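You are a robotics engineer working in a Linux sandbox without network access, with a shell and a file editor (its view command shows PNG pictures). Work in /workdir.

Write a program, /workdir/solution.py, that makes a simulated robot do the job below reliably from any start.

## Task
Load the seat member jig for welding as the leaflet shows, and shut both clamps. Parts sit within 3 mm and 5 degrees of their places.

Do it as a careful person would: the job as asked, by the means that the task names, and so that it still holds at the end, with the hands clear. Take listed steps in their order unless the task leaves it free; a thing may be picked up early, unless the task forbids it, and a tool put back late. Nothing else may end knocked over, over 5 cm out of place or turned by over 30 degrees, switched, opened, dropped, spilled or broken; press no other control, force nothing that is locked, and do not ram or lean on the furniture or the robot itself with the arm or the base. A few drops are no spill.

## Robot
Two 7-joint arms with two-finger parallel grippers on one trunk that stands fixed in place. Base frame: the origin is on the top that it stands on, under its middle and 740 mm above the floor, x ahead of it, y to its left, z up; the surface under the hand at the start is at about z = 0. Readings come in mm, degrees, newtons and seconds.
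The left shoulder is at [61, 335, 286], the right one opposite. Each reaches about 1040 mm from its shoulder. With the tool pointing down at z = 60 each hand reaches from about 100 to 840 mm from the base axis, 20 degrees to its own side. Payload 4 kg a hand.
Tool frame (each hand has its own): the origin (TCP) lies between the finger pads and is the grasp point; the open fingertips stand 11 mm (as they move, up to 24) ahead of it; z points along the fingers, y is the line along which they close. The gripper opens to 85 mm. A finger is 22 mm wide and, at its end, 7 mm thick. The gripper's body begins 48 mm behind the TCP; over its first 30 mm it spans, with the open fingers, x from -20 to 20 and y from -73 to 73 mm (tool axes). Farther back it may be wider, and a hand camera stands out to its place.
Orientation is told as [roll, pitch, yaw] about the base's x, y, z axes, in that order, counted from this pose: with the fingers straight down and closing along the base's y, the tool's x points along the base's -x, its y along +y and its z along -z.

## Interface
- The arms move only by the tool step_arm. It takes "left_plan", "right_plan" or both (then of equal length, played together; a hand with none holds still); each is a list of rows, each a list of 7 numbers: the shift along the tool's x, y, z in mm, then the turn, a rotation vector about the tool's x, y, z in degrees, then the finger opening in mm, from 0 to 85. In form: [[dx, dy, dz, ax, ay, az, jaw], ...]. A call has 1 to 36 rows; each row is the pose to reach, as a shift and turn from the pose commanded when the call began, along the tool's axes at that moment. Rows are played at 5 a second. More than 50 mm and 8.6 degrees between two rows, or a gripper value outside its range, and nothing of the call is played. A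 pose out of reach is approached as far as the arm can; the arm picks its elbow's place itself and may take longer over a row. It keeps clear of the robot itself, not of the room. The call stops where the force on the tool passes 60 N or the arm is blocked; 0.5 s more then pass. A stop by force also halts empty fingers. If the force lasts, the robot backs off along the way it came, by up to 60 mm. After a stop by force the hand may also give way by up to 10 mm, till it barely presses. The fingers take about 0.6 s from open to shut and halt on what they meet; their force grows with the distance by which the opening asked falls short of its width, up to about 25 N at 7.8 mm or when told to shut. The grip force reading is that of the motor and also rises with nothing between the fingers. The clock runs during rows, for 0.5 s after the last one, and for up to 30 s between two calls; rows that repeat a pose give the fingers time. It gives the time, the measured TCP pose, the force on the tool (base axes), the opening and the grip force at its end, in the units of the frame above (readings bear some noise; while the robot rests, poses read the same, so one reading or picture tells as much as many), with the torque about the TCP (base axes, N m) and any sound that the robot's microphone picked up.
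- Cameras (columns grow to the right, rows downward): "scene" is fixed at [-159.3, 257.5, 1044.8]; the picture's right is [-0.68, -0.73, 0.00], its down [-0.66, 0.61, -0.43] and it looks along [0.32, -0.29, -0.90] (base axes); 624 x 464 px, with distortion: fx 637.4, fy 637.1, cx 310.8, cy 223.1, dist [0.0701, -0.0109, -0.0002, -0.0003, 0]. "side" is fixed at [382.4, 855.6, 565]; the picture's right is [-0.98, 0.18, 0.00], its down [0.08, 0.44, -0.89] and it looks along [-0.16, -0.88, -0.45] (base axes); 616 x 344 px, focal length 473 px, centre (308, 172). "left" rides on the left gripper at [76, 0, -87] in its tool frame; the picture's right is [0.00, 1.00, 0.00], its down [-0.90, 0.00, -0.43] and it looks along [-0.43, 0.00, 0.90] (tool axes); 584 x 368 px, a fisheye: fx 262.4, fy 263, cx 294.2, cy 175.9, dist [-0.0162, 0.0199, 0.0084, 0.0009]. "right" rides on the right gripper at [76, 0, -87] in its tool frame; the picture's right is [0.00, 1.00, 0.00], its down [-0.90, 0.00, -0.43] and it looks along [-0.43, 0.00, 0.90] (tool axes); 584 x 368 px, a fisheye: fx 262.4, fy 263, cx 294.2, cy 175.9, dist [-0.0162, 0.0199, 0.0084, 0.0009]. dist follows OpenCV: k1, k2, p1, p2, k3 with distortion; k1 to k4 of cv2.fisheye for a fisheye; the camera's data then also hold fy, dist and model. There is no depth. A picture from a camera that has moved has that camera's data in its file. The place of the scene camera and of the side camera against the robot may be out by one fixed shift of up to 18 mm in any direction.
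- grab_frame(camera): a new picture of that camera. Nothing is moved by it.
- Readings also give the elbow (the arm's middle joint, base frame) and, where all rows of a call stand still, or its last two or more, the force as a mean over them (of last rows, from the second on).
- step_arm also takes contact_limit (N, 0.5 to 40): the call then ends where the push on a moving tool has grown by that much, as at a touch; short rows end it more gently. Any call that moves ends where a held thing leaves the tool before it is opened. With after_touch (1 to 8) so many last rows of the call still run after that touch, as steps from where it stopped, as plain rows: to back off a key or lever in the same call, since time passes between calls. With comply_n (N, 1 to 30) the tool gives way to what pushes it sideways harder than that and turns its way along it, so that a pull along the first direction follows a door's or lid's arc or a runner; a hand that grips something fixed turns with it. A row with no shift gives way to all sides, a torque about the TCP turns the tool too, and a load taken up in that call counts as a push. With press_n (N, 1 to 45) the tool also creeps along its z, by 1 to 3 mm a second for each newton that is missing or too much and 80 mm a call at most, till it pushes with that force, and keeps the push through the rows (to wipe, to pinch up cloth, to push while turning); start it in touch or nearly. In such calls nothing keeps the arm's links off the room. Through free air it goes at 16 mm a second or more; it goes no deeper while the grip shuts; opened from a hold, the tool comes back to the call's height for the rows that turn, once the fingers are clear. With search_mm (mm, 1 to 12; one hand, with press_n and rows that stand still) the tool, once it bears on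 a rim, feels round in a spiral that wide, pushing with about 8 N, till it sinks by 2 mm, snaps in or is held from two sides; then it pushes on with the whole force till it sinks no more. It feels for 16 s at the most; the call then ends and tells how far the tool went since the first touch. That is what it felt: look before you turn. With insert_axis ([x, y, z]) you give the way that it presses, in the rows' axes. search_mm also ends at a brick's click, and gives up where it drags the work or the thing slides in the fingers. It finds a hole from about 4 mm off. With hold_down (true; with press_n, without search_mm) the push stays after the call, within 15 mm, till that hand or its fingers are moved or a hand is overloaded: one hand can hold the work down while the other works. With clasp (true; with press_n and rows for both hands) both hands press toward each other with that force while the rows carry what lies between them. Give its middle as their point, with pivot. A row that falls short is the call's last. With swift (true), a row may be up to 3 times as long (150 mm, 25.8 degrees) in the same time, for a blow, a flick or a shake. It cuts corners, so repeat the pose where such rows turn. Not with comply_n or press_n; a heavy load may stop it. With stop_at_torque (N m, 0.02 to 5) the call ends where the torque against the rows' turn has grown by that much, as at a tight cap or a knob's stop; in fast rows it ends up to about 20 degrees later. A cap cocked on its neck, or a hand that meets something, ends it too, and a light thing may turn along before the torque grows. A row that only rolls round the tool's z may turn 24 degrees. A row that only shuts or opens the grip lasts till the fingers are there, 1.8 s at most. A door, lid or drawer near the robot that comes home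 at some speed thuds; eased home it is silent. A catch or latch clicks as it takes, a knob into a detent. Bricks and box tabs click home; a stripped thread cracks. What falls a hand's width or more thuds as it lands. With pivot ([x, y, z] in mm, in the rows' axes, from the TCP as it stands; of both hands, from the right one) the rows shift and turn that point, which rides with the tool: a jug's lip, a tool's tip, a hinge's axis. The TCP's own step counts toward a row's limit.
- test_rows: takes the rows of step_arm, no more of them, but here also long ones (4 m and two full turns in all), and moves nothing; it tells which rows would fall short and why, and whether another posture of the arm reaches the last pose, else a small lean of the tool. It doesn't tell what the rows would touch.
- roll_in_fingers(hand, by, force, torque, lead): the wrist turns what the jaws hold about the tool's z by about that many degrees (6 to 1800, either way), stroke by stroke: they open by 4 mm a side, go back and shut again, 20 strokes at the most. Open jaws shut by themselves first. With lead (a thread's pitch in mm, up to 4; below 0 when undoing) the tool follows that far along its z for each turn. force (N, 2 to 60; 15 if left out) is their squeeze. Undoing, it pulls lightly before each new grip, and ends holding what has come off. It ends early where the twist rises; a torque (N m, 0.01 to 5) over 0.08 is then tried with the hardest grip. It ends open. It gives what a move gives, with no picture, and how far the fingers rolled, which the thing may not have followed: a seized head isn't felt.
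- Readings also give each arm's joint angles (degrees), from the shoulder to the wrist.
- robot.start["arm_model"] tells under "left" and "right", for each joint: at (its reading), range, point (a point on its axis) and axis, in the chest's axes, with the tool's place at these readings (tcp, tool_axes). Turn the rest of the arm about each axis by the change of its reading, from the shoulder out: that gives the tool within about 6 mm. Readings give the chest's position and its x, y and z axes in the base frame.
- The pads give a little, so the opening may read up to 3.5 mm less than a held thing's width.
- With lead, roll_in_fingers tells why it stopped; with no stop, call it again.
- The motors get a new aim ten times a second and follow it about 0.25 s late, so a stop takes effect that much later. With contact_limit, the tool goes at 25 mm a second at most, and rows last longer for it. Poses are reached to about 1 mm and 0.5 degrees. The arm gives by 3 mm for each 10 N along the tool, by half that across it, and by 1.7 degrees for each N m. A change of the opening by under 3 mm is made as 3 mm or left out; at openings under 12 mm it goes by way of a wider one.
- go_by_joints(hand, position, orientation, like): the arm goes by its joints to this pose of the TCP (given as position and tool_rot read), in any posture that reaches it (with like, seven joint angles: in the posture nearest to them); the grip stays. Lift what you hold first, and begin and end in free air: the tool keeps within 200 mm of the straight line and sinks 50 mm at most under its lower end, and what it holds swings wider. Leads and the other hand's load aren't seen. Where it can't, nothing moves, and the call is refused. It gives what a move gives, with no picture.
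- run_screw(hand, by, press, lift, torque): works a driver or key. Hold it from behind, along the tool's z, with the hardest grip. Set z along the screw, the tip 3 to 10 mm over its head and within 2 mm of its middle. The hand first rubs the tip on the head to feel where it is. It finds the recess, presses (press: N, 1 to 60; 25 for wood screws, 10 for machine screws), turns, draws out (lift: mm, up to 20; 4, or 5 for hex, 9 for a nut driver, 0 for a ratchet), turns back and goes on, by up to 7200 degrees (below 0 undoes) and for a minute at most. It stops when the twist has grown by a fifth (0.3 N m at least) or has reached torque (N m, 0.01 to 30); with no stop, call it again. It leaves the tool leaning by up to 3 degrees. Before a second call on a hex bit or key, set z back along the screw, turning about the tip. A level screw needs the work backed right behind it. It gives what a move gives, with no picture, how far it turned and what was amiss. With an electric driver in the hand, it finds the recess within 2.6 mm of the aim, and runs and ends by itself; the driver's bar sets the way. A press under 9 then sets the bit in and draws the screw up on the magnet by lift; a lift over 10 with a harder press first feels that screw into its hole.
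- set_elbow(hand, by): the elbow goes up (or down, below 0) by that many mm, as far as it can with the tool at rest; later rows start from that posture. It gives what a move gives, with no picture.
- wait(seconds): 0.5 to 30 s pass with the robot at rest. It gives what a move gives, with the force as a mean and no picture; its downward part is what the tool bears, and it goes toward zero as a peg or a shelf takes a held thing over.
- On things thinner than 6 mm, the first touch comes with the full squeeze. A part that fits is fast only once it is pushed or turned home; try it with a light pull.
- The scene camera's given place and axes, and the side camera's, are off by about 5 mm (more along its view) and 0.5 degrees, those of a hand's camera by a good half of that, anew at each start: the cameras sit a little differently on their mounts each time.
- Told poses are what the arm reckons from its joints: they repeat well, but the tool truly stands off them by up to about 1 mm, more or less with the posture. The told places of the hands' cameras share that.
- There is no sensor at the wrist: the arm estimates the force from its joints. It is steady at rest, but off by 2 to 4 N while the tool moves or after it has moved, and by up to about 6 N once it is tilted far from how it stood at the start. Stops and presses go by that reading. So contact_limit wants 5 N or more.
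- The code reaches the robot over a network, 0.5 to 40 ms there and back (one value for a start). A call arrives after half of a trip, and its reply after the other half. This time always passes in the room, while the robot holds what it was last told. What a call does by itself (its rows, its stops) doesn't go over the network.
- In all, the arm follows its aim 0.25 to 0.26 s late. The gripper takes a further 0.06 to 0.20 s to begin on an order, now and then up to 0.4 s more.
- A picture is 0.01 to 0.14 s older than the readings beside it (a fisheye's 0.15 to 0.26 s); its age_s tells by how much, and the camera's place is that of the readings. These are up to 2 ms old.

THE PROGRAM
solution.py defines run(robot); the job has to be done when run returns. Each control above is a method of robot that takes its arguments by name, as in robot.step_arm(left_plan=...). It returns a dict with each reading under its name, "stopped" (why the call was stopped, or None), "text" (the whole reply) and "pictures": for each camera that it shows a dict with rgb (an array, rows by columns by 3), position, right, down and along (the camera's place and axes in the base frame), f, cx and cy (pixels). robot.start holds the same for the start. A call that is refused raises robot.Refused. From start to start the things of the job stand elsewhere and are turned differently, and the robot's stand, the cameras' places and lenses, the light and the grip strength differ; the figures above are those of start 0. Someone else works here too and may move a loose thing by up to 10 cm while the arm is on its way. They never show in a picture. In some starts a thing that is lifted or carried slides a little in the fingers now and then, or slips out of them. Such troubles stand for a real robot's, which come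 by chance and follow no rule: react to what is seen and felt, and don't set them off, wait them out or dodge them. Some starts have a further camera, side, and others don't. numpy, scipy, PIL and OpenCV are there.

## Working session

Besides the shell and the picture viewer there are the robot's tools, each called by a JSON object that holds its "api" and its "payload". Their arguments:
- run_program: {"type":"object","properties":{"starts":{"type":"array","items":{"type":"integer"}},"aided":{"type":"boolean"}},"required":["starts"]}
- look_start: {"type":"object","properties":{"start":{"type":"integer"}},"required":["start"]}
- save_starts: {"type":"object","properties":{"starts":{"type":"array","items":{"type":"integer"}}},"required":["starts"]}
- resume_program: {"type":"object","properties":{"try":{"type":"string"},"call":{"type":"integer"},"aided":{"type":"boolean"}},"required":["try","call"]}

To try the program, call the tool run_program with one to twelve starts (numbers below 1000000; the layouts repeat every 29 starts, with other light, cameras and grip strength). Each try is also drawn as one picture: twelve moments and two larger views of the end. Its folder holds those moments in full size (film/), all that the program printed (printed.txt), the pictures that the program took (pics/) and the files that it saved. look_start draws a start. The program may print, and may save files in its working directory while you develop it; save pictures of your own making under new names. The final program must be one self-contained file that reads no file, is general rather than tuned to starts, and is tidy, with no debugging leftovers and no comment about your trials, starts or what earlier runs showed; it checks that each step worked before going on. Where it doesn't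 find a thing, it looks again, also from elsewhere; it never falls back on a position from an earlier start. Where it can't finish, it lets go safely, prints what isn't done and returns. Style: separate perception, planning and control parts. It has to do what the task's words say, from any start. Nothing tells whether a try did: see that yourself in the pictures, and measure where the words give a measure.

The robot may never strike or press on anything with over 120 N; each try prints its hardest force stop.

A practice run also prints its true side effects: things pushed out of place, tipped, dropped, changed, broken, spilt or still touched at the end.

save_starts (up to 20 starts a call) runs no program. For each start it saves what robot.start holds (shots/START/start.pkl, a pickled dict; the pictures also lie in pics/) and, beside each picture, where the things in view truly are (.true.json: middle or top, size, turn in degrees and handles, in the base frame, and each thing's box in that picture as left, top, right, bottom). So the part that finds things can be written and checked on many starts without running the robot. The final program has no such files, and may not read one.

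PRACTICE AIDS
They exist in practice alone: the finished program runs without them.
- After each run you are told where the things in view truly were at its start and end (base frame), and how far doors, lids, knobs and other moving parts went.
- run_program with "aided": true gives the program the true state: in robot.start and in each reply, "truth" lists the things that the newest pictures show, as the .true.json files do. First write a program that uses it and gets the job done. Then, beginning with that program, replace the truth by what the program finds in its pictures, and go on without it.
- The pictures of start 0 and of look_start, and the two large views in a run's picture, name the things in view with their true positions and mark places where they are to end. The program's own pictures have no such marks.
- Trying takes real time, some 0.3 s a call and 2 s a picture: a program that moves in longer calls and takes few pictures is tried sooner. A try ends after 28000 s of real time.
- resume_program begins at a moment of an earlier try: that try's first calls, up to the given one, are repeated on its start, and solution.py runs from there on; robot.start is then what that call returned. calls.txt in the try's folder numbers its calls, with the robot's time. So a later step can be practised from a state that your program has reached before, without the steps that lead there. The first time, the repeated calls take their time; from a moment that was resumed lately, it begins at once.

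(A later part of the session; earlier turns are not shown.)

```bash
cd /workdir; cat dev/a_models.py dev/b1_views.py
```

```text
"""Load the seat member jig as its leaflet shows, and shut both clamps.

The leaflet's steps: the channel over the four pins, a weld nut on each white
pin, the angle bracket on the pin by the red clamp with its upright toward the
middle, the bridge bracket on the pin by the yellow clamp, both clamps shut.

The file has five parts: shapes, perception, planning, control and the job.
Lengths are in mm and angles in degrees; a pose is a 4 x 4 matrix.
"""
import heapq
import itertools
from dataclasses import dataclass, replace
from functools import lru_cache

import cv2
import numpy as np
from scipy import ndimage
from scipy.sparse import csgraph
from scipy.spatial.transform import Rotation

HANDS = ("left", "right")


# =============================================================================
# Shapes: poses, and models of the jig, the parts and the gripper
# =============================================================================

UP = np.array([0.0, 0.0, 1.0])
FINGERS_DOWN = np.diag([-1.0, 1.0, -1.0, 1.0])


def pose(position=(0, 0, 0), rpy=(0, 0, 0)):
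    result = np.eye(4)
    result[:3, :3] = Rotation.from_euler("xyz", rpy, degrees=True).as_matrix()
    result[:3, 3] = position
    return result


def tool_pose(position, rpy):
    """The pose of a tool whose orientation is given as the robot tells it."""
    return pose(position, rpy) @ FINGERS_DOWN


def tool_rpy(tool):
    return Rotation.from_matrix((tool @ FINGERS_DOWN)[:3, :3]).as_euler("xyz", degrees=True)


def twist(values):
    """A pose from a shift and a rotation vector."""
    result = np.eye(4)
    result[:3, :3] = Rotation.from_rotvec(values[3:], degrees=True).as_matrix()
    result[:3, 3] = values[:3]
    return result


def twist_of(frame):
    return np.r_[frame[:3, 3], Rotation.from_matrix(frame[:3, :3]).as_rotvec(degrees=True)]


def inverse(frame):
    result = np.eye(4)
    result[:3, :3] = frame[:3, :3].T
    result[:3, 3] = -frame[:3, :3].T @ frame[:3, 3]
    return result


def shifted(frame, shift):
    result = frame.copy()
    result[:3, 3] += shift
    return result


def transform(frame, points):
    return np.asarray(points, float) @ frame[:3, :3].T + frame[:3, 3]


def separation(first, second):
    """The distance and the angle between two poses."""
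    step = twist_of(inverse(first) @ second)
    return np.linalg.norm(step[:3]), np.linalg.norm(step[3:])


def unit(vectors):
    return vectors / (np.linalg.norm(vectors, axis=-1, keepdims=True) + 1e-9)


def wrap(angle):
    return (angle + 180) % 360 - 180


def heading(vector):
    return np.degrees(np.arctan2(vector[1], vector[0]))


def direction(angle):
    return np.array([np.cos(np.radians(angle)), np.sin(np.radians(angle)), 0.0])


class Solid:
    """A convex body between two parallel polygons with equally many corners."""

    def __init__(self, corners):
        self.corners = corners = np.asarray(corners, float)
        n = len(corners) // 2
        faces = [(i, (i + 1) % n, i + n) for i in range(n)]
        faces += [(k, k + n // 3, k + 2 * n // 3) for k in (0, n)]
        a, b, c = corners[np.array(faces).T]
        normals = unit(np.cross(b - a, c - a))
        self.normals = normals * np.sign(np.sum((a - corners.mean(0)) * normals, 1))[:, None]
        self.offsets = np.sum(self.normals * a, 1)
        self.edges = [edge for i in range(n) for edge in (
            (i, (i + 1) % n, i, n), (i + n, (i + 1) % n + n, i, n + 1), (i, i + n, i, (i - 1) % n))]
        self.low, self.high = corners.min(0), corners.max(0)

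    def moved(self, frame):
        return Solid(transform(frame, self.corners))

    def distance(self, points):
        """A lower bound of the distance to the body; below 0 inside it."""
        return (points @ self.normals.T - self.offsets).max(1)

    def ray_entry(self, eye, points):
        """How far toward each point a ray from the eye enters the body, as a fraction."""
        rate = (points - eye) @ self.normals.T
        crossing = (self.offsets - self.normals @ eye) / np.where(rate == 0, 1e-9, rate)
        entry = np.where(rate < 0, crossing, -np.inf).max(1)
        leave = np.where(rate < 0, np.inf, crossing).min(1)
        return np.where((entry < leave) & (leave > 0), entry, np.inf)

    def edge_points(self, spacing):
        return np.vstack([np.linspace(a, b, int(np.linalg.norm(b - a) / spacing) + 2)
                          for a, b in (self.corners[list(edge[:2])] for edge in self.edges)])


def prism(polygon, axis, start, end):
    polygon = np.asarray(polygon, float)
    return Solid(np.vstack([np.insert(polygon, axis, level, 1) for level in (start, end)]))


def rectangle(x0, x1, y0, y1):
    return np.array([(x0, y0), (x1, y0), (x1, y1), (x0, y1)], float)


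def box(x0, x1, y0, y1, z0, z1):
    return prism(rectangle(x0, x1, y0, y1), 2, z0, z1)


def circle(x, radius, corners=16):
    angles = (np.arange(corners) + 0.5) * 2 * np.pi / corners
    return np.c_[x + radius * np.cos(angles), radius * np.sin(angles)]


def at_height(polygon, z):
    return np.insert(polygon, 2, z, 1)


class Shape:
    """Solids, and the rims of holes or labels on their faces, sampled along their edges.

    To an eye within creases_within of it, the edges between two visible faces count as outline too.
    """

    def __init__(self, solids, rims=(), spacing=3.0, creases_within=0.0):
        self.solids, self.creases_within = solids, creases_within
        edges = [(*solid.corners[[a, b]], *solid.normals[[f, g]], False)
                 for solid in solids for a, b, f, g in solid.edges]
        for rim, normal in rims:
            edges += [(a, b, normal, normal, True) for a, b in zip(rim, np.roll(rim, -1, 0))]
        samples = []
        for a, b, first, second, is_rim in edges:
            count = max(1, int(np.linalg.norm(b - a) / spacing))
            samples += [np.r_[a + (b - a) * (k + 0.5) / count, unit(b - a), first, second, is_rim]
                        for k in range(count)]
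        samples = np.array(samples)
        self.points, self.tangents, self.first_face, self.second_face = np.split(samples[:, :12], 4, 1)
        self.is_rim = samples[:, 12] > 0
        self.corners = np.vstack([solid.corners for solid in solids])
        self.starts = np.cumsum([len(solid.corners) for solid in solids])[:-1]
        self.low, self.high = self.corners.min(0), self.corners.max(0)
        self.middle, self.radius = (self.low + self.high) / 2, np.linalg.norm(self.high - self.low) / 2
        across = 0.3 * (self.first_face - self.second_face)
        self.is_crease = np.minimum(self.distance(self.points + across), self.distance(self.points - across)) > 0

    def ray_entry(self, eye, points):
        return np.min([solid.ray_entry(eye, points) for solid in self.solids], 0)

    def distance(self, points, within=25.0):
        """The distance from each point to the shape, where that is small."""
        result = np.full(len(points), within)
        close = np.flatnonzero(np.all((points > self.low - within) & (points < self.high + within), 1))
        for solid in self.solids:
            near = close[np.all((points[close] > solid.low - within) & (points[close] < solid.high + within), 1)]
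            if len(near):
                result[near] = np.minimum(result[near], solid.distance(points[near]))
        return result

    def outline(self, eye):
        """The samples that an eye sees as an outline or a rim."""
        sight = eye - self.points
        first, second = np.sum(sight * self.first_face, 1) > 0, np.sum(sight * self.second_face, 1) > 0
        if np.linalg.norm(eye - self.middle) < self.creases_within:
            chosen = np.flatnonzero((first | second) & (self.is_crease | self.is_rim))
            beside = self.points[chosen] + 0.1 * (self.first_face[chosen] + self.second_face[chosen])
            return chosen[self.ray_entry(eye, beside) > 1]
        chosen = np.flatnonzero(np.where(self.is_rim, first, first != second))
        outward = unit(np.cross(self.tangents[chosen], sight[chosen]))
        faces = self.first_face[chosen] + self.second_face[chosen]
        outward *= np.sign(np.sum(outward * faces, 1))[:, None]
        beside = self.points[chosen] + np.where(self.is_rim[chosen, None], 0.1 * faces, 0.4 * outward)
        behind = np.where(self.is_rim[chosen], 0.0, 3.0) / np.linalg.norm(sight[chosen], axis=1)
        return chosen[self.ray_entry(eye, beside) > 1 + behind]


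def holes(centres, radii, bottom, top):
    """Both rims of each hole through a level face."""
    return [(at_height(circle(x, radius), z), side * UP)
            for x, radius in zip(centres, radii) for z, side in ((bottom, -1), (top, 1))]


# The jig's frame lies under its middle: x runs from the red clamp to the yellow one.
PLATE_TOP, REST_TOP, SHEET = 16.0, 36.0, 2.7
PIN_X = (-94.0, -36.0, 2.0, 72.0)
PIN_TOP = (63.0, 58.0, 58.0, 81.0)
PIN_TAPER = 8.0
PIVOT_X, PIVOT_Z = 172.0, 66.0
CLAMP_OPEN = 95.0
CLAMP_SIDES = {"red": -1, "yellow": 1}
HANDLE_START, HANDLE_END, HANDLE_RADIUS = 36.0, 94.0, 9.2
LABEL = rectangle(-75.3, 75.3, -60.3, -41.7)


def clamp_mount(side):
    """The frame of a clamp's pivot in the jig's frame; its x points away from the middle."""
    return pose((side * PIVOT_X, 0, PIVOT_Z), (0, 0, 0 if side > 0 else 180))


def build_jig():
    solids = [box(-204.7, 204.7, -64.8, 64.8, 0, PLATE_TOP)]
    solids += [box(x - 10.7, x + 10.7, -23.8, 23.8, PLATE_TOP - 1, REST_TOP) for x in (-116, -17, 110)]
    solids += [prism(circle(x, 9), 2, PLATE_TOP, 34) for x in (PIN_X[0], PIN_X[3])]
    for x, top in zip(PIN_X, PIN_TOP):
        solids.append(prism(circle(x, 5), 2, PLATE_TOP, top - PIN_TAPER))
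        solids.append(Solid(np.vstack([at_height(circle(x, 5), top - PIN_TAPER), at_height(circle(x, 1.5), top)])))
    for side in CLAMP_SIDES.values():
        solids.append(box(side * 150.6, side * 195.7, -21.7, 21.7, PLATE_TOP, 38))
        solids.append(prism([(-20, -28), (20, -28), (8, 8.5), (-8, 8.5)], 1, -9, 9).moved(clamp_mount(side)))
    return Shape(solids, [(at_height(LABEL, PLATE_TOP), UP)], spacing=4.0)


JIG = build_jig()

# A clamp's lever, shut, about its pivot: handle, stem, arm, pad and the pad's screw.
LEVER = Shape([prism(circle(0, HANDLE_RADIUS, 8), 2, HANDLE_START, HANDLE_END),
               box(-7, 7, -4, 4, 0, HANDLE_START), box(-64, 6, -5.6, 5.6, -6, 6),
               prism(circle(-56, 6.5, 8), 2, -25, -15), prism(circle(-56, 3, 8), 2, -15, 16)])


@dataclass(frozen=True)
class Grip:
    """Two opposite faces by which a part can be held: their axis, and the box between them."""
    axis: int
    low: tuple
    high: tuple
    penalty: float = 0.0

    @property
    def width(self):
        return self.high[self.axis] - self.low[self.axis]


@dataclass(frozen=True, eq=False)
class Kind:
    """A kind of part. It looks the same after a turn by period.

    lies lists how it can rest, and tumbles how it can be stood so that it tips over to upright.
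    """
    name: str
    shape: Shape
    period: int
    grips: tuple
    lies: tuple
    tumbles: tuple = ()
    golden: bool = False

    def resting(self, lie, x, y, yaw, level=0.0):
        """Its pose when it rests in this way with its middle over (x, y)."""
        turned = pose(rpy=(0, 0, yaw)) @ pose(rpy=lie)
        middle = transform(turned, self.shape.middle)
        return shifted(turned, (x - middle[0], y - middle[1], level - transform(turned, self.shape.corners)[:, 2].min()))

    def height(self, lie):
        """How high its middle is when it rests in this way."""
        return transform(self.resting(lie, 0, 0, 0), self.shape.middle)[2]

    def twins(self, frame):
        return [frame @ pose(rpy=(0, 0, turn)) for turn in range(0, 360, self.period)]


UPRIGHT = (0, 0, 0)
CLOSE_BY = 210.0

CHANNEL = Kind(
    "channel",
    Shape([box(-130.3, 130.3, -29, 29, 0, SHEET)]
          + [box(-130.3, 130.3, side * (29 - SHEET), side * 29, 0, 15.7) for side in (-1, 1)],
          holes(PIN_X, (5.4, 6.25, 6.25, 5.4), 0, SHEET), 3.0, CLOSE_BY),
    360, tuple(Grip(1, (x - 20, -29, 0), (x + 20, 29, 16), abs(x) / 8) for x in (0, -20, 20)),
    (UPRIGHT, (180, 0, 0), (90, 0, 0), (-90, 0, 0)))

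NUT = Kind(
    "weld nut",
    Shape([box(-9.5, 9.5, -9.5, 9.5, 0, 9)], holes((0,), (5.6,), 0, 9), 1.5, np.inf),
    90, tuple(Grip(axis, (-9.5, -9.5, 0), (9.5, 9.5, 9)) for axis in (0, 1)),
    (UPRIGHT, (90, 0, 0)))

ANGLE_HOLE = 4.1
ANGLE = Kind(
    "angle bracket",
    Shape([box(-29, 29, -25.4, 25.4, 0, SHEET),
           prism([(-25.4, 0), (25.4, 0), (25.4, 23.2), (11.6, 41.6), (-11.6, 41.6), (-25.4, 23.2)], 0, 29 - SHEET, 29)],
          holes((ANGLE_HOLE,), (5.5,), 0, SHEET), 2.0, CLOSE_BY),
    360, (Grip(0, (29 - SHEET, -20, 17), (29, 20, 42)), Grip(1, (8, -25.5, 0), (40, 25.5, 23), 4.0)),
    (UPRIGHT, (0, 90, 0), (90, 0, 0), (-90, 0, 0), (0, -144.5, 0)), ((0, -50, 0),))

BRIDGE = Kind(
    "bridge bracket",
    Shape([box(-23.9, 23.9, -25.5, 25.5, 22, 24.5)]
          + [box(side * 21.4, side * 23.9, -25.5, 25.5, 0, 24.5) for side in (-1, 1)]
          + [box(side * 21.4, side * 48.2, -25.5, 25.5, 0, 2.5) for side in (-1, 1)],
          holes((0,), (5.4,), 22, 24.5), 2.0, CLOSE_BY),
    180, (Grip(0, (-24, -25, 3), (24, 25, 25)), Grip(1, (-24, -25.5, 13), (24, 25.5, 25), 4.0)),
    (UPRIGHT, (180, 0, 0), (90, 0, 0)), ((0, 60, 0), (0, -60, 0)), golden=True)

CHANNEL_FLOOR = REST_TOP + SHEET


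@dataclass(frozen=True, eq=False)
class Seat:
    """A part's place in the jig's frame, and how far above it the part is clear of its pins."""
    name: str
    kind: Kind
    place: np.ndarray
    entry: float


SEATS = (
    Seat("the channel", CHANNEL, pose((0, 0, REST_TOP)), PIN_TOP[3] - REST_TOP),
    Seat("the first weld nut", NUT, pose((PIN_X[1], 0, CHANNEL_FLOOR)), PIN_TOP[1] - CHANNEL_FLOOR),
    Seat("the second weld nut", NUT, pose((PIN_X[2], 0, CHANNEL_FLOOR)), PIN_TOP[2] - CHANNEL_FLOOR),
    Seat("the angle bracket", ANGLE, pose((PIN_X[0] - ANGLE_HOLE, 0, CHANNEL_FLOOR)), PIN_TOP[0] - CHANNEL_FLOOR),
    Seat("the bridge bracket", BRIDGE, pose((PIN_X[3], 0, CHANNEL_FLOOR)), PIN_TOP[3] - CHANNEL_FLOOR - 22))


# The robot's trunk: its foot, and the mast that leans back from it with the head on top.
TRUNK_FOOT = [prism(circle(0, 48), 2, 0, 60), box(-45, 40, -36, 36, 60, 90), box(-125, 72, -27, 27, 85, 120)]
TRUNK = Shape(TRUNK_FOOT + [Solid(np.vstack([at_height(circle(0, 24, 8), 115), at_height(circle(-160, 24, 8), 740)])),
                            box(-190, -40, -80, 80, 730, 880)], spacing=50.0)

JAW_OPEN = 85.0
HAND_EYE = (76.0, 0.0, -87.0)
PAD_HALF_WIDTH, PAD_LENGTH = 11.0, 37.5


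def fingertip_reach(opening):
    """How far the fingertips stand ahead of the TCP; they swing forward as they shut."""
    return float(np.interp(opening, (0, 20, 32, 45, 60, 72, 85), (24.0, 24.2, 23.6, 22.1, 19.2, 15.7, 10.9)))


@lru_cache(maxsize=None)
def gripper_solids(opening):
    """The gripper in the tool's frame, as pairs of a solid and the clearance that it should keep."""
    tip, inner = fingertip_reach(opening), opening / 2
    elbow_y, elbow_z = np.interp(opening, (0, 45, 85), (62, 67, 70)), np.interp(opening, (0, 45, 85), (-60, -73, -86))
    solids = [(box(-20, 20, -42, 42, -102, -48), 4.0), (box(-54, -30, -20, 20, -122, -81), 6.0),
              (box(62, 102, -18, 18, -118, -80), 6.0), (box(30, 84, -48, 48, -175, -145), 8.0),
              (prism(circle(0, 45, 8), 2, -310, -100), 8.0)]
    for side in (-1, 1):
        link = np.array([(inner + 2, tip - 39), (inner + 14, tip - 38), (inner + 31, tip - 44),
                         (elbow_y, elbow_z), (38, -95), (min(inner + 2, 15), -75)])
        solids += [(box(-11, 11, side * inner, side * (inner + 7.5), tip - PAD_LENGTH, tip), 1.0),
                   (box(-8, 8, side * (inner + 7), side * (inner + 12.5), tip - 39, tip - 9), 0.5),
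                   (prism(link * (side, 1), 0, -18, 18), 3.0)]
    return solids


@lru_cache(maxsize=None)
def gripper_shape(opening):
    return Shape([solid for solid, _ in gripper_solids(opening)], spacing=50.0)


# =============================================================================
# Perception: pictures, fitting shapes to their edges, finding things
# =============================================================================

class View:
    """One picture, with its camera's geometry. mounts holds each camera's correction."""

    def __init__(self, camera, picture, mounts, tool=None, opening=JAW_OPEN):
        self.camera, self.mounts, self.tool = camera, mounts, tool
        self.gripper = None if tool is None else gripper_shape(round(opening))
        self.rgb = np.asarray(picture["rgb"], np.float32)
        self.lens = {key: picture.get(key) for key in ("f", "fy", "cx", "cy", "dist", "model")}
        self.told = np.eye(4)
        axes = np.column_stack([picture["right"], picture["down"], picture["along"]])
        self.told[:3, :3] = Rotation.from_matrix(axes).as_matrix()
        self.told[:3, 3] = picture["position"]
        self.tones = np.sqrt(self.rgb * 255 + 800)
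        self.usable = self._usable_pixels()
        self.bare = self._bare_table()

    @property
    def frame(self):
        return self.told @ twist(self.mounts.get(self.camera, np.zeros(6)))

    @property
    def eye(self):
        return self.frame[:3, 3]

    def project(self, points):
        """Pixel coordinates of points in the base frame; far outside for what is out of sight."""
        x, y, z = np.moveaxis(transform(inverse(self.frame), points), -1, 0)
        lens, k = self.lens, self.lens["dist"]
        if lens["model"] == "fisheye":
            radius = np.hypot(x, y) + 1e-9
            angle = np.minimum(np.arctan2(radius, z), 1.5)
            scale = angle * np.polyval([k[3], k[2], k[1], k[0], 1], angle ** 2) / radius
            a, b = x * scale, y * scale
        else:
            depth = np.maximum(z, np.hypot(x, y) / 1.5 + 1e-9)
            a, b = x / depth, y / depth
            if k is not None:
                r2 = a * a + b * b
                scale = np.polyval([k[4], k[1], k[0], 1], r2)
                a, b = (a * scale + 2 * k[2] * a * b + k[3] * (r2 + 2 * a * a),
                        b * scale + k[2] * (r2 + 2 * b * b) + 2 * k[3] * a * b)
        return np.stack([lens["f"] * a + lens["cx"], (lens["fy"] or lens["f"]) * b + lens["cy"]], -1)

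    def pixel_size(self, point):
        """How many mm one pixel spans at this point."""
        return np.linalg.norm(point - self.eye) / self.lens["f"]

    def sees(self, points):
        return sample(self.usable, self.project(points)) > 0.5

    def _usable_pixels(self):
        """1 inside the lens's circle and beside the hand's own fingers."""
        usable = np.zeros(self.rgb.shape[:2], np.uint8)
        usable[2:-2, 2:-2] = 1
        if self.lens["model"] == "fisheye":
            rows, columns = np.indices(usable.shape)
            usable[np.hypot(columns - self.lens["cx"], rows - self.lens["cy"]) > 1.06 * self.lens["f"]] = 0
        if self.gripper is not None:
            margin = 2 if self.camera in self.mounts else 20
            for solid in self.gripper.solids:
                if solid.high[2] > -50:
                    pixels = self.project(transform(self.tool, solid.edge_points(10)))
                    hull = cv2.convexHull(np.round(pixels).astype(np.int32))
                    cv2.fillConvexPoly(usable, hull, 0)
                    cv2.polylines(usable, [hull], True, 0, 2 * margin)
        return usable.astype(np.float32)

    def _bare_table(self):
        """From 0 on things to 1 on the bare green table top; metal that mirrors it is darker."""
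        logs = np.log(cv2.GaussianBlur(self.rgb, (0, 0), 0.6) + 20)
        red, green, blue = np.moveaxis(logs, -1, 0)
        greenness = np.minimum(green - red, green - blue + 0.15)
        like_table = (greenness > 0.15) & (green - blue < 0.33) & (green - blue > 0.05) & (self.usable > 0)
        if like_table.sum() < 500:
            return np.zeros_like(self.usable)
        by_colour = (greenness - np.median(greenness[like_table]) + 0.16) / 0.14
        by_brightness = (green - np.median(green[like_table]) + 0.5) / 0.2
        return np.clip(np.minimum(by_colour, by_brightness) + 0.5, 0, 1).astype(np.float32)


def sample(image, pixels, smooth=cv2.INTER_LINEAR):
    """The image's values at these pixel coordinates; 0 outside of it."""
    flat = np.reshape(pixels, (-1, 2)).astype(np.float32)
    padded = np.pad(flat, ((0, 512 - len(flat) % 512), (0, 0))).reshape(-1, 512, 2)
    values = cv2.remap(image, padded, None, smooth)
    return values.reshape(-1, *image.shape[2:])[:len(flat)].reshape(*np.shape(pixels)[:-1], *image.shape[2:])


def level_grid(corner, size, step, z=0.0):
    """Points of a level grid; its first index runs along y and its second along x."""
    x, y = np.meshgrid(corner[0] + step * np.arange(size[0]), corner[1] + step * np.arange(size[1]))
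    return np.stack([x, y, np.full_like(x, z, float)], -1)


@dataclass
class Edges:
    """A shape's outline in one view, and the picture's edges that were found beside it."""
    view: View
    points: np.ndarray
    normals: np.ndarray
    found: np.ndarray
    weights: np.ndarray
    is_rim: np.ndarray

    def misses(self, frame):
        return np.sum((self.found - self.view.project(transform(frame, self.points))) * self.normals, 1)


def is_unhidden(eye, points, hiders):
    """For each point, whether none of these pairs of shape and pose stands between it and the eye."""
    before, unhidden = points + 2 * unit(eye - points), np.ones(len(points), bool)
    for shape, frame in hiders:
        unhidden &= shape.ray_entry(transform(inverse(frame), eye), transform(inverse(frame), before)) > 1
    return unhidden


def find_edges(view, shape, frame, reach, hiders=()):
    """Look for the picture's edges up to reach pixels beside the shape's outline."""
    eye = view.eye
    chosen = shape.outline(transform(inverse(frame), eye))
    points = transform(frame, shape.points[chosen])
    visible = view.sees(points) & is_unhidden(eye, points, hiders)
    chosen, points = chosen[visible], points[visible]
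    pixels = view.project(points)
    along = unit(view.project(points + 0.5 * shape.tangents[chosen] @ frame[:3, :3].T) - pixels)
    normals = np.c_[-along[:, 1], along[:, 0]]
    steps = np.arange(-reach - 1, reach + 1.01, 0.25)
    lines = pixels[:, None] + normals[:, None] * steps[:, None]
    profile = np.mean([sample(view.tones, lines + k * along[:, None], cv2.INTER_CUBIC) for k in (-1, 0, 1)], 0)
    contrast = np.linalg.norm(profile[:, 6:] - profile[:, :-6], axis=2)
    before, here, after, steps = contrast[:, :-2], contrast[:, 1:-1], contrast[:, 2:], steps[4:-4]
    merit = np.where((here > before) & (here >= after), here * np.exp(-(steps / reach) ** 2), 0)
    best = np.arange(len(merit)), merit.argmax(1)
    bend = np.minimum(before[best] - 2 * here[best] + after[best], -1e-6)
    offsets = steps[best[1]] + np.clip(0.125 * (before[best] - after[best]) / bend, -0.25, 0.25)
    weights = np.where(merit[best] > 0, np.clip((here[best] - 4) / 8, 0, 1), 0)
    return Edges(view, shape.points[chosen], normals, pixels + normals * offsets[:, None], weights,
                 shape.is_rim[chosen])


def twist_rates(edges, frame, about):
    """How fast each outline point crosses its edge as the shape shifts and turns in the frame about."""
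    points = transform(frame, edges.points)
    pixels = edges.view.project(points)
    rates = np.column_stack([np.sum((edges.view.project(points + 0.1 * axis) - pixels) * edges.normals, 1) / 0.1
                             for axis in about[:3, :3].T])
    return np.hstack([rates, np.radians(np.cross(transform(inverse(about), points), rates))])


ON_TABLE = np.array([20.0, 20.0, 1e-3, 1e-3, 1e-3, 20.0])
MOUNT_DOUBT = np.array([4.0, 4.0, 4.0, 0.35, 0.35, 0.35])
EDGE_DOUBT = 2.0


def fit_shape(views, shape, frame, reaches, doubt=ON_TABLE, axes=None, hiders=(), calibrate=()):
    """Move the shape till its outline lies on the pictures' edges.

    doubt tells how far it may shift along and turn about the frame axes (by default
    the base's axes at its middle). The mounts of the cameras named in calibrate are
    fitted along with it.
    """
    axes = pose(transform(frame, shape.middle)) if axes is None else axes
    mounts = views[0].mounts
    placed = lambda values: axes @ twist(values[:6]) @ inverse(axes) @ frame
    values = np.concatenate([np.zeros(6)] + [mounts.get(camera, np.zeros(6)) for camera in calibrate])
    stiffness = (EDGE_DOUBT / np.concatenate([doubt] + [MOUNT_DOUBT] * len(calibrate))) ** 2
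    for reach in reaches:
        now, blocks = placed(values), []
        for view in views:
            edges = find_edges(view, shape, now, reach, hiders)
            rates = np.zeros((len(edges.points), len(values)))
            rates[:, :6] = twist_rates(edges, now, axes)
            if view.camera in calibrate:
                first = 6 + 6 * calibrate.index(view.camera)
                rates[:, first:first + 6] = -twist_rates(edges, now, view.frame)
            blocks.append((rates, edges.misses(now), edges.weights))
        rates, misses, weights = (np.concatenate(column) for column in zip(*blocks))
        step = np.zeros(len(values))
        for spread in reach * np.array([1.0, 0.6, 0.4, 0.3, 0.25, 0.25]):
            robust = weights / (1 + ((misses - rates @ step) / spread) ** 2)
            step = np.linalg.solve(rates.T @ (rates * robust[:, None]) + np.diag(stiffness),
                                   rates.T @ (robust * misses) - stiffness * values)
        values = values + step
        for index, camera in enumerate(calibrate):
            mounts[camera] = values[6 + 6 * index:12 + 6 * index]
    return placed(values)


def edge_support(views, shape, frame, hiders=()):
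    """The share of the shape's visible outline and rims that lies on edges; the worse of the two counts more."""
    found = [find_edges(view, shape, frame, 2.5, hiders) for view in views]
    slack = lambda edges: np.hypot(1.0, 0.45 / edges.view.pixel_size(frame[:3, 3]))
    hits = np.concatenate([edges.weights * np.exp(-(edges.misses(frame) / slack(edges)) ** 2) for edges in found])
    is_rim = np.concatenate([edges.is_rim for edges in found])
    if len(hits) < 12:
        return 0.0
    shares = [hits[group].mean() for group in (is_rim, ~is_rim) if group.sum() >= 6]
    return float(0.6 * min(shares) + 0.4 * np.mean(shares))


def spot_jig(views):
    """The jig's rough pose, from its blue plate and its yellow label and blocks; None if unseen."""
    step, corner, half = 5.0, (-300.0, -1000.0), 45
    grid = level_grid(corner, (280, 400), step, PLATE_TOP)
    blue, yellow, weight = (np.zeros(grid.shape[:2], np.float32) for _ in range(3))
    for view in views:
        pixels = view.project(grid)
        red_, green_, blue_ = np.moveaxis(np.log(sample(view.rgb, pixels) + 20), -1, 0)
        seen = sample(view.usable, pixels)
        blue += seen * ((blue_ - red_ > 0.3) & (blue_ - green_ > 0.15))
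        yellow += seen * ((red_ - blue_ > 0.6) & (green_ - blue_ > 0.45))
        weight += seen
    blue, yellow = blue / np.maximum(weight, 1), yellow / np.maximum(weight, 1)
    best = (0.0, None)
    around = level_grid((-half * step,) * 2, (2 * half + 1,) * 2, step)
    for yaw in range(0, 360, 3):
        x, y, _ = np.moveaxis(transform(pose(rpy=(0, 0, -yaw)), around), -1, 0)
        plate, rim = (abs(x) < 205) & (abs(y) < 65), (abs(x) < 220) & (abs(y) < 80)
        label = (abs(x) < 75) & (abs(y + 51) < 9)
        blocks = (abs(abs(x) - PIVOT_X) < 23) & (abs(y) < 22)
        mean = lambda mask: (mask / mask.sum()).astype(np.float32)
        score = (cv2.filter2D(blue, -1, mean(plate & ~label & ~blocks) - mean(rim & ~plate))
                 + cv2.filter2D(yellow, -1, 0.5 * mean(label) + 0.3 * mean(blocks) - 0.8 * mean(plate)))
        if score.max() > best[0]:
            x, y, _ = grid[np.unravel_index(score.argmax(), score.shape)]
            best = (score.max(), pose((x, y, 0), (0, 0, yaw)))
    return best[1] if best[0] > 0.4 else None
```

```bash
cd /workdir; cat dev/b2_parts.py dev/b2b_fallen.py dev/b3_room.py dev/b4_scene.py
```

```text
class Plan:
    """A level patch of cells, on which views and shapes are laid out as seen from an eye."""

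    def __init__(self, centre, half, step, z):
        self.step, self.z, self.size = step, z, 2 * int(half / step) + 1
        self.corner = np.asarray(centre[:2]) - step * (self.size // 2)
        self.cells = level_grid(self.corner, (self.size, self.size), step, z)

    def locate(self, points, eye):
        """Column and row of the cells that the eye sees in line with these points."""
        sight = points - eye
        return (eye[:2] + sight[..., :2] * (self.z - eye[2]) / np.minimum(sight[..., 2:], -10) - self.corner) / self.step

    def shadow(self, shape, frame, eye):
        """1 on the cells that the eye sees in line with the shape."""
        mask = np.zeros((self.size, self.size), np.uint8)
        spots = np.int32(8 * self.locate(transform(frame, shape.corners), eye))
        for corners in np.split(spots, shape.starts):
            cv2.fillConvexPoly(mask, cv2.convexHull(corners), 1, shift=3)
        return mask

    def evidence(self, view, known):
        """1 where the view shows a thing, -1 where it shows bare table; and where it can tell."""
        pixels = view.project(self.cells)
        told = sample(view.usable, pixels)
        for shape, frame in known:
            told *= 1 - cv2.dilate(self.shadow(shape, frame, view.eye), np.ones((3, 3)))
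        return (1 - 2 * sample(view.bare, pixels)) * told, told


def match_silhouettes(plan, layers, kind, lie, count):
    """The best few rough poses of a part with its middle on the plan. layers pairs each eye with its evidence."""
    centre = plan.cells[plan.size // 2, plan.size // 2]
    posed = lambda point, yaw: kind.resting(lie, *point[:2], yaw, plan.z - kind.height(lie))
    radius = kind.shape.radius
    stamp = Plan(centre, 1.15 * radius + 4 * plan.step, plan.step, plan.z)
    yaws = np.linspace(0, kind.period if lie == UPRIGHT else 360, int(kind.period * radius / plan.step / 90) + 4,
                       endpoint=False)
    scores = np.zeros((len(yaws), plan.size, plan.size), np.float32)
    for score, frame in zip(scores, (posed(centre, yaw) for yaw in yaws)):
        for eye, evidence in layers:
            body = stamp.shadow(kind.shape, frame, eye)
            inner, outer = body - cv2.erode(body, np.ones((5, 5))), cv2.dilate(body, np.ones((5, 5))) - body
            kernel = 0.2 * body / body.sum() + 0.3 * inner / inner.sum() - 0.5 * outer / max(outer.sum(), 1)
            score += cv2.filter2D(evidence, -1, kernel.astype(np.float32), borderType=cv2.BORDER_CONSTANT)
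    width = max(3, int(radius / plan.step / 2))
    peaks = np.argwhere((scores == ndimage.maximum_filter(scores, (len(yaws) // 8 + 2, width, width), mode="wrap"))
                        & (scores > 0.25 * len(layers)))
    peaks = peaks[np.argsort(-scores[tuple(peaks.T)])[:count]]
    return [(scores[k, row, column] / len(layers), posed(plan.cells[row, column], yaws[k])) for k, row, column in peaks]


def best_views(views, point, known, count):
    """The views that show a place most sharply and from above."""
    def merit(view):
        clear = is_unhidden(view.eye, point[None], known)[0]
        around = point + np.array([direction(angle) for angle in range(0, 360, 45)]) * 25
        return clear * view.sees(around).mean() ** 2 * unit(view.eye - point)[2] ** 2 / view.pixel_size(point)
    merits = np.array([merit(view) for view in views])
    return [views[k] for k in np.argsort(-merits)[:count] if merits[k] > 0.3 * merits.max()]


def has_its_colour(views, kind, frame):
    """Whether the thing at this pose is golden or grey, as its kind should be."""
    points = transform(frame, 0.7 * (kind.shape.points - kind.shape.middle) + kind.shape.middle)
    colours = np.vstack([sample(view.rgb, view.project(points))[view.sees(points)] for view in views])
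    if not len(colours):
        return False
    red, green, blue = np.log(colours + 20).T
    golden = np.mean((red - blue > 0.35) & (green - blue > 0.25))
    coloured = np.mean(abs(red - blue) > 0.45)
    return golden > 0.3 if kind.golden else coloured < 0.4


SURE = 0.5


@dataclass(eq=False)
class Sighting:
    """A part that was seen lying about, and how well it fitted the pictures."""
    kind: Kind
    frame: np.ndarray
    score: float

    @property
    def middle(self):
        return transform(self.frame, self.kind.shape.middle)


def inspect_place(views, kind, lie, centre, spread, known):
    """The best fit of a part that lies within spread of a place; None if there is none."""
    height = kind.height(lie)
    views = best_views(views, np.r_[centre[:2], height], known, 4)
    if not views:
        return None
    plan = Plan(centre, spread + 1.2 * kind.shape.radius, 0.7 + kind.shape.radius / 45, height)
    layers = [(view.eye, plan.evidence(view, known)[0]) for view in views]
    sightings = []
    for match, rough in match_silhouettes(plan, layers, kind, lie, 1 + 3 * kind.period // 360):
        frame = fit_shape(views, kind.shape, rough, (5, 3, 2, 2), hiders=known)
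        if has_its_colour(views, kind, frame):
            support = edge_support(views, kind.shape, frame, known)
            sightings.append(Sighting(kind, frame, 0.35 * match + 0.65 * support))
    return max(sightings, key=lambda sighting: sighting.score, default=None)


def find_parts(views, kind, lies, centre, spread, known, wanted=1):
    """Up to so many parts of a kind that the views show on the table within spread of a place."""
    plan = Plan(centre, spread + kind.shape.radius, 2 + kind.shape.radius / 40, 5.0)
    total, weight = np.zeros((2, plan.size, plan.size), np.float32)
    for view in views:
        evidence, told = plan.evidence(view, known)
        sight = view.eye - plan.cells
        trust = np.float32((sight[..., 2] / np.linalg.norm(sight, axis=2)) ** 4 * view.lens["f"] / sight[..., 2])
        total += trust * evidence
        weight += trust * told
    overhead = [(np.r_[centre[:2], 1e5], total / (weight + 0.02))]
    places, sightings = [], []
    roughs = [found for lie in lies for found in match_silhouettes(plan, overhead, kind, lie, 60)]
    for _, rough in sorted(roughs, key=lambda found: -found[0]):
        place = transform(rough, kind.shape.middle)
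        taken = places + [sighting.middle for sighting in sightings]
        if np.linalg.norm((place - centre)[:2]) > spread or any(np.linalg.norm(place - other) < 20 for other in taken):
            continue
        places.append(place)
        fits = filter(None, (inspect_place(views, kind, lie, place, 20, known) for lie in lies))
        best = max(fits, key=lambda sighting: sighting.score, default=None)
        if best and best.score > SURE and all(np.linalg.norm(best.middle - other.middle) > 15 for other in sightings):
            sightings.append(best)
        if len(sightings) == wanted or len(places) == wanted + 5:
            break
    return sightings


def is_hidden(view, kind, frame, known):
    """Whether other things hide much of a part from this view."""
    seen, in_picture = (len(find_edges(view, kind.shape, frame, 2, hiders).points) for hiders in (known, ()))
    return seen <= 0.6 * in_picture


# How far a part may shift and turn from where it is expected.
AS_SEEN = np.array([1.0, 1.0, 0.3, 1e-3, 1e-3, 3.0])
GRIPPED = np.array([1.0, 0.4, 0.3, 1e-3, 1e-3, 0.7])
IN_FINGERS = np.array([0.5, 0.4, 4.0, 0.7, 2.0, 0.7])
ON_PINS = np.array([0.5, 0.5, 0.3, 0.5, 0.5, 5.0])
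ON_PIVOT = np.array([0.3, 0.3, 0.3, 1e-3, 10.0, 1e-3])


def confirm_part(view, part, known):
    """The part's pose from close by; None if the view shows that it is no longer where it was seen."""
    if is_hidden(view, part.kind, part.frame, known):
        return part.frame
    frame = fit_shape([view], part.kind.shape, part.frame, (8, 5, 3, 2), AS_SEEN, hiders=known)
    distance, angle = separation(part.frame, frame)
    in_place = distance < 6 and angle < 10 and edge_support([view], part.kind.shape, frame, known) > 0.35
    return frame if in_place else None


def fit_in_fingers(view, kind, frame, guesses, doubt, known):
    """The best fit of a part between the fingers from guesses of how it has moved; and its support."""
    closing = view.tool[:3, 1]
    axes = pose(transform(view.tool, (0, 0, 17)), (np.degrees(np.arcsin(closing[2])), 0, heading(closing) - 90))
    fits = []
    for guess in guesses:
        moved = axes @ twist(guess) @ inverse(axes) @ frame
        fitted = fit_shape([view], kind.shape, moved, (6, 4, 3, 2), doubt, axes, known)
        fits.append((edge_support([view], kind.shape, fitted, known) - 0.07 * np.count_nonzero(guess), fitted))
    return max(fits, key=lambda fit: fit[0])[::-1]


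def fit_gripped(view, kind, frame, known, is_square):
    """The pose of a part that the fingers have just shut on; None if it isn't near where it is expected."""
    if is_hidden(view, kind, frame, known):
        return frame
    turns = (0,) if is_square else (-45, -36, -27, -18, -9, 9, 18, 27, 36, 45)
    guesses = [(push, 0, 0, 0, 0, turn) for push in range(-25, 26, 5) for turn in turns]
    frame, support = fit_in_fingers(view, kind, frame, guesses, GRIPPED, known)
    return frame if support > 0.35 else None


def fit_held(view, kind, held, known):
    """A held part's pose in the tool's frame, where it may have slid down or tipped."""
    guesses = [(0, 0, -drop, 0, tip, 0) for drop in (0, 4, 8, -4) for tip in (0, -8, 8, -16, 16)]
    frame, support = fit_in_fingers(view, kind, view.tool @ held, guesses, IN_FINGERS, known)
    return inverse(view.tool) @ frame if support > 0.35 else held


def is_placed(frame, goal):
    distance, angle = separation(goal, frame)
    return distance < 3 and angle < 4.5


def fit_seated(views, kind, goal, known):
    """How well the views bear out a part on the pins of this goal, and its pose; a nut may have turned there."""
    turns = range(-40, 41, 10) if kind is NUT else (0,)
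    fits = [fit_shape(views, kind.shape, goal @ pose(rpy=(0, 0, turn)), (4, 3, 2, 2), ON_PINS, hiders=known)
            for turn in turns]
    return max(((edge_support(views, kind.shape, frame, known), frame) for frame in fits), key=lambda fit: fit[0])


def lever_angle(views, mount, known):
    """How far a clamp's lever stands open."""
    fits = []
    for angle in range(0, 100, 8):
        frame = fit_shape(views, LEVER, mount @ pose(rpy=(0, angle, 0)), (6, 4, 2), ON_PIVOT, mount, known)
        fits.append((edge_support(views, LEVER, frame, known), twist_of(inverse(mount) @ frame)[4]))
    return max(fits)[1]


def is_gone(views, part):
    """Whether the views show bare table where a part lay."""
    points = transform(part.frame, 0.8 * (part.kind.shape.points - part.kind.shape.middle) + part.kind.shape.middle)
    bare = np.concatenate([sample(view.bare, view.project(points))[view.sees(points)] for view in views])
    return len(bare) > len(points) / 2 and bare.mean() > 0.7


def strange_edges(view, known):
    """The sharp edges that no known thing accounts for, as complex numbers of twice their normals' angles."""
    sharp = cv2.GaussianBlur(view.tones, (0, 0), 0.7) - cv2.GaussianBlur(view.tones, (0, 0), 2.5)
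    across, down = (cv2.Sobel(sharp, cv2.CV_32F, *order) for order in ((1, 0), (0, 1)))
    slopes = np.sum((across + 1j * down) ** 2, 2)
    smooth = np.uint8(np.clip(cv2.GaussianBlur(view.tones, (0, 0), 0.7), 0, 255))
    chosen = (cv2.Canny(smooth, 12, 20, L2gradient=True) * cv2.erode(view.usable, np.ones((5, 5))) > 0).astype(np.uint8)
    for shape, frame in known:
        points = transform(frame, shape.points)
        visible = is_unhidden(view.eye, points, known)
        ends = points[visible, None] + [[-2.0], [2.0]] * (shape.tangents[visible] @ frame[:3, :3].T)[:, None]
        cv2.polylines(chosen, list(np.int32(np.round(view.project(ends)))), False, 0, 2)
    return chosen * np.clip((np.sqrt(abs(slopes)) - 6) / 12, 0, 1) * slopes / (abs(slopes) + 1e-9)


def even_directions(count):
    """So many directions, spread evenly over the sphere."""
    z, turn = np.linspace(1, -1, count), np.pi * (3 - np.sqrt(5)) * np.arange(count)
    return np.c_[np.sqrt(1 - z * z) * np.cos(turn), np.sqrt(1 - z * z) * np.sin(turn), z]


def edge_volumes(views, cells, step, directions, known):
    """For each direction and cell, how well the views bear out a strange edge that runs there that way."""
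    total, count = np.zeros((len(directions), *cells.shape[:3]), np.float32), np.zeros(cells.shape[:3], np.float32)
    for view in views:
        blur = 0.75 * step / view.pixel_size(cells.mean((0, 1, 2)))
        edges = strange_edges(view, known)
        pixels = view.project(cells)
        real, imaginary = (sample(cv2.GaussianBlur(np.float32(part), (0, 0), blur), pixels) * 2.5 * blur
                           for part in (edges.real, edges.imag))
        found = np.complex64((real - 1j * imaginary) / np.maximum(np.hypot(real, imaginary), 1))
        rates = np.complex64([(view.project(cells + axis) - pixels) @ (1, 1j) for axis in np.eye(3)])
        for volume, along in zip(total, np.float32(directions)):
            seen = np.tensordot(along, rates, 1) ** 2
            volume += np.maximum(-(found * seen).real / (abs(seen) + 0.05), 0)
        count += sample(view.usable, pixels)
    return total / np.maximum(count, len(views) / 2)


def fallen_guesses(views, kind, centre, spread, known, count):
    """The best few rough poses of a part that may lie in any way, by trying all turns at all places."""
    shape, step = kind.shape, min(kind.shape.radius / 7, 6.0)
    border, size = int(shape.radius / step) + 2, (int(FALLEN_HEIGHT / step) + 1, *[2 * int(spread / step) + 1] * 2)
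    corner = np.r_[centre[:2] - spread, 0.0]
    cells = corner + step * (np.moveaxis(np.indices(np.add(size, 2 * border))[::-1], 0, -1) - border)
    directions = even_directions(140)[:70]
    volumes = edge_volumes(views, cells, step, directions, known)
    eye, guesses = np.mean([view.eye for view in views], 0) - centre, []
    for up, yaw in itertools.product(even_directions(260), range(0, 360, 12)):
        if heading(up) % 360 >= kind.period or kind is NUT and up[2] < -0.1:
            continue
        turn = pose(rpy=(0, 0, yaw)) @ pose(rpy=(0, -np.degrees(np.arccos(up[2])), 0)) @ pose(rpy=(0, 0, -heading(up)))
        chosen = shape.outline(shape.middle + 0.7 * CLOSE_BY * unit(eye) @ turn[:3, :3])
        chosen = chosen[np.linspace(0, len(chosen) - 1, 48).astype(int)]
        offsets = np.round(transform(turn, shape.points[chosen] - shape.middle) / step).astype(int) + border
        nearest = abs(transform(turn, shape.tangents[chosen]) @ directions.T).argmax(1)
        scores = np.zeros(size, np.float32)
        for (x, y, z), k in zip(offsets, nearest):
            scores += volumes[k, z:z + size[0], y:y + size[1], x:x + size[2]]
        scores[:max(0, int(-transform(turn, shape.corners - shape.middle)[:, 2].min() / step - 0.5))] = 0
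        middle = corner + step * np.array(np.unravel_index(scores.argmax(), size))[::-1]
        guesses.append((scores.max() / len(chosen), pose(middle) @ turn @ pose(-shape.middle)))
    return sorted(guesses, key=lambda guess: -guess[0])[:count]


FALLEN_HEIGHT = 75.0
ANY_WAY = np.array([20.0, 20.0, 20.0, 20.0, 20.0, 20.0])


def find_fallen(views, kind, centre, spread, known):
    """A part that has fallen near a place and may lie in any way, also on the jig; None if none is seen."""
    sightings = []
    for match, rough in fallen_guesses(views, kind, centre, spread, known, 60):
        frame = fit_shape(views, kind.shape, rough, (6, 4, 3, 2, 2), ANY_WAY, hiders=known)
        points = transform(frame, kind.shape.points)
        gap = min(points[:, 2].min(), *(shape.distance(transform(inverse(other), points)).min() for shape, other in known))
        sightings.append(Sighting(kind, frame, edge_support(views, kind.shape, frame, known)))
        sightings[-1].info = (round(float(match), 2), round(gap, 1), has_its_colour(views, kind, frame), len(sightings))
    return sorted(sightings, key=lambda sighting: -sighting.score)


class Room:
    """How high things may stand over each cell of the table, carved out of the pictures.

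    Where a camera sees bare table, the whole ray is free. What no ray has freed counts
    as taken, up to the height above which nothing on the table reaches.
    """
    STEP, CEILING = 5.0, 280.0
    CORNER, SIZE = np.array([-250.0, -850.0]), (260, 350)

    def __init__(self):
        self.cells = level_grid(self.CORNER, self.SIZE, self.STEP)
        self.heights = np.full(self.cells.shape[:2], self.CEILING)
        self._field = None

    def carve(self, view):
        free = cv2.erode(((view.bare > 0.85) * view.usable).astype(np.float32), np.ones((2, 2)))
        for z in np.arange(0, min(self.CEILING, view.eye[2] - 40), 10.0):
            taken = self.heights > z
            seen = sample(free, view.project(self.cells[taken] + z * UP)) > 0.9
            self.heights[taken] = np.where(seen, z, self.heights[taken])
        self._field = None

    def hand_over(self, shape, frame, margin):
        """Free the cells under a thing that is known by its shape from now on."""
        outline = (transform(frame, shape.corners)[:, :2] - self.CORNER) / self.STEP
        covered = np.zeros(self.heights.shape, np.uint8)
        cv2.fillConvexPoly(covered, cv2.convexHull(np.round(outline).astype(np.int32)), 1)
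        self.heights[ndimage.distance_transform_edt(covered == 0) * self.STEP <= margin] = 0
        self._field = None

    def distance(self, points):
        """From each point to the nearest thing that is known only by its height."""
        if self._field is None:
            heights = ndimage.grey_opening(self.heights, size=3)
            levels = np.arange(0, self.CEILING + 60, self.STEP)
            free = levels[:, None, None] >= heights
            self._field = (ndimage.distance_transform_edt(free) * self.STEP - self.STEP / 2).astype(np.float32)
        index = np.c_[points[:, 2], points[:, 1] - self.CORNER[1], points[:, 0] - self.CORNER[0]] / self.STEP
        return ndimage.map_coordinates(self._field, index.T, order=1, mode="nearest")


class Scene:
    """What is known of the work place: the jig, its clamps, the parts and the room."""

    def __init__(self):
        self.room = Room()
        self.jig = None
        self.clamps = dict.fromkeys(CLAMP_SIDES, CLAMP_OPEN)
        self.loose, self.seated = [], {}
        self.jig_views = []

    def mount(self, clamp):
        return self.jig @ clamp_mount(CLAMP_SIDES[clamp])

    def lever(self, clamp):
        return self.mount(clamp) @ pose(rpy=(0, self.clamps[clamp], 0))

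    def on_jig(self, without=None):
        """The levers and the seated parts, as pairs of shape and pose."""
        return ([(LEVER, self.lever(clamp)) for clamp in self.clamps if clamp != without]
                + [(seat.kind.shape, frame) for seat, frame in self.seated.items() if seat is not without])

    def known(self, without=None):
        """All things that are known by their shapes, apart from one sighting, seat or clamp."""
        things = [(TRUNK, np.eye(4))]
        if self.jig is not None:
            things += [(JIG, self.jig)] + self.on_jig(without)
        return things + [(part.kind.shape, part.frame) for part in self.loose if part is not without]

    def space(self, without=None):
        return Space(self.room, self.known(without))

    def find_jig(self, view):
        """Measure the jig in a hand's view from above; tells whether it was found."""
        self.jig = spot_jig([view])
        if self.jig is None:
            return False
        self.jig_views = []
        self.refine_jig([view], (8, 6, 4, 3, 2, 2))
        if edge_support([view], JIG, self.jig, self.on_jig()) < 0.55:
            self.jig = None
            view.mounts.clear()
            return False
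        for shape, frame in [(JIG, self.jig), (Shape(TRUNK_FOOT), np.eye(4))] + self.on_jig():
            self.room.hand_over(shape, frame, 15)
        return True

    def refine_jig(self, views, reaches=(5, 4, 3, 2, 2)):
        """Fit the jig, and the cameras' mounts with it, to these views and to the earlier ones."""
        self.jig_views += views
        cameras = tuple({view.camera: None for view in self.jig_views})
        self.jig = fit_shape(self.jig_views, JIG, self.jig, reaches, hiders=self.on_jig(), calibrate=cameras)

    def add_loose(self, parts):
        for part in parts:
            self.loose.append(part)
            self.room.hand_over(part.kind.shape, part.frame, 15)

    def open_seats(self, kind):
        return [seat for seat in SEATS if seat.kind is kind and seat not in self.seated]

    def lacking(self, kind):
        """How many parts of a kind are neither seated nor seen lying about."""
        return len(self.open_seats(kind)) - sum(part.kind is kind for part in self.loose)

    def note_seat(self, seat, views):
        """Tells whether one of these views shows a part in this seat, and keeps its pose in mind."""
        goal, known = self.jig @ seat.place, self.known(seat)
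        fits = [fit_seated([view], seat.kind, goal, known) for view in views]
        support, frame = max(fits, key=lambda fit: fit[0], default=(0.0, goal))
        is_seated = support > 0.57 and separation(goal, frame)[0] < 3 and (seat.kind is NUT or is_placed(frame, goal))
        if is_seated:
            self.seated[seat] = frame
        return is_seated

    def find_lacking(self, views, centre, spread, any_lie=False):
        """Bring the list of loose parts up to date with these views of a region."""
        self.loose = [part for part in self.loose if not is_gone(views, part)]
        for kind in (CHANNEL, BRIDGE, ANGLE, NUT):
            if self.lacking(kind) > 0:
                lies = kind.lies if any_lie else kind.lies[:1]
                self.add_loose(find_parts(views, kind, lies, centre, spread, self.known(), self.lacking(kind)))
```

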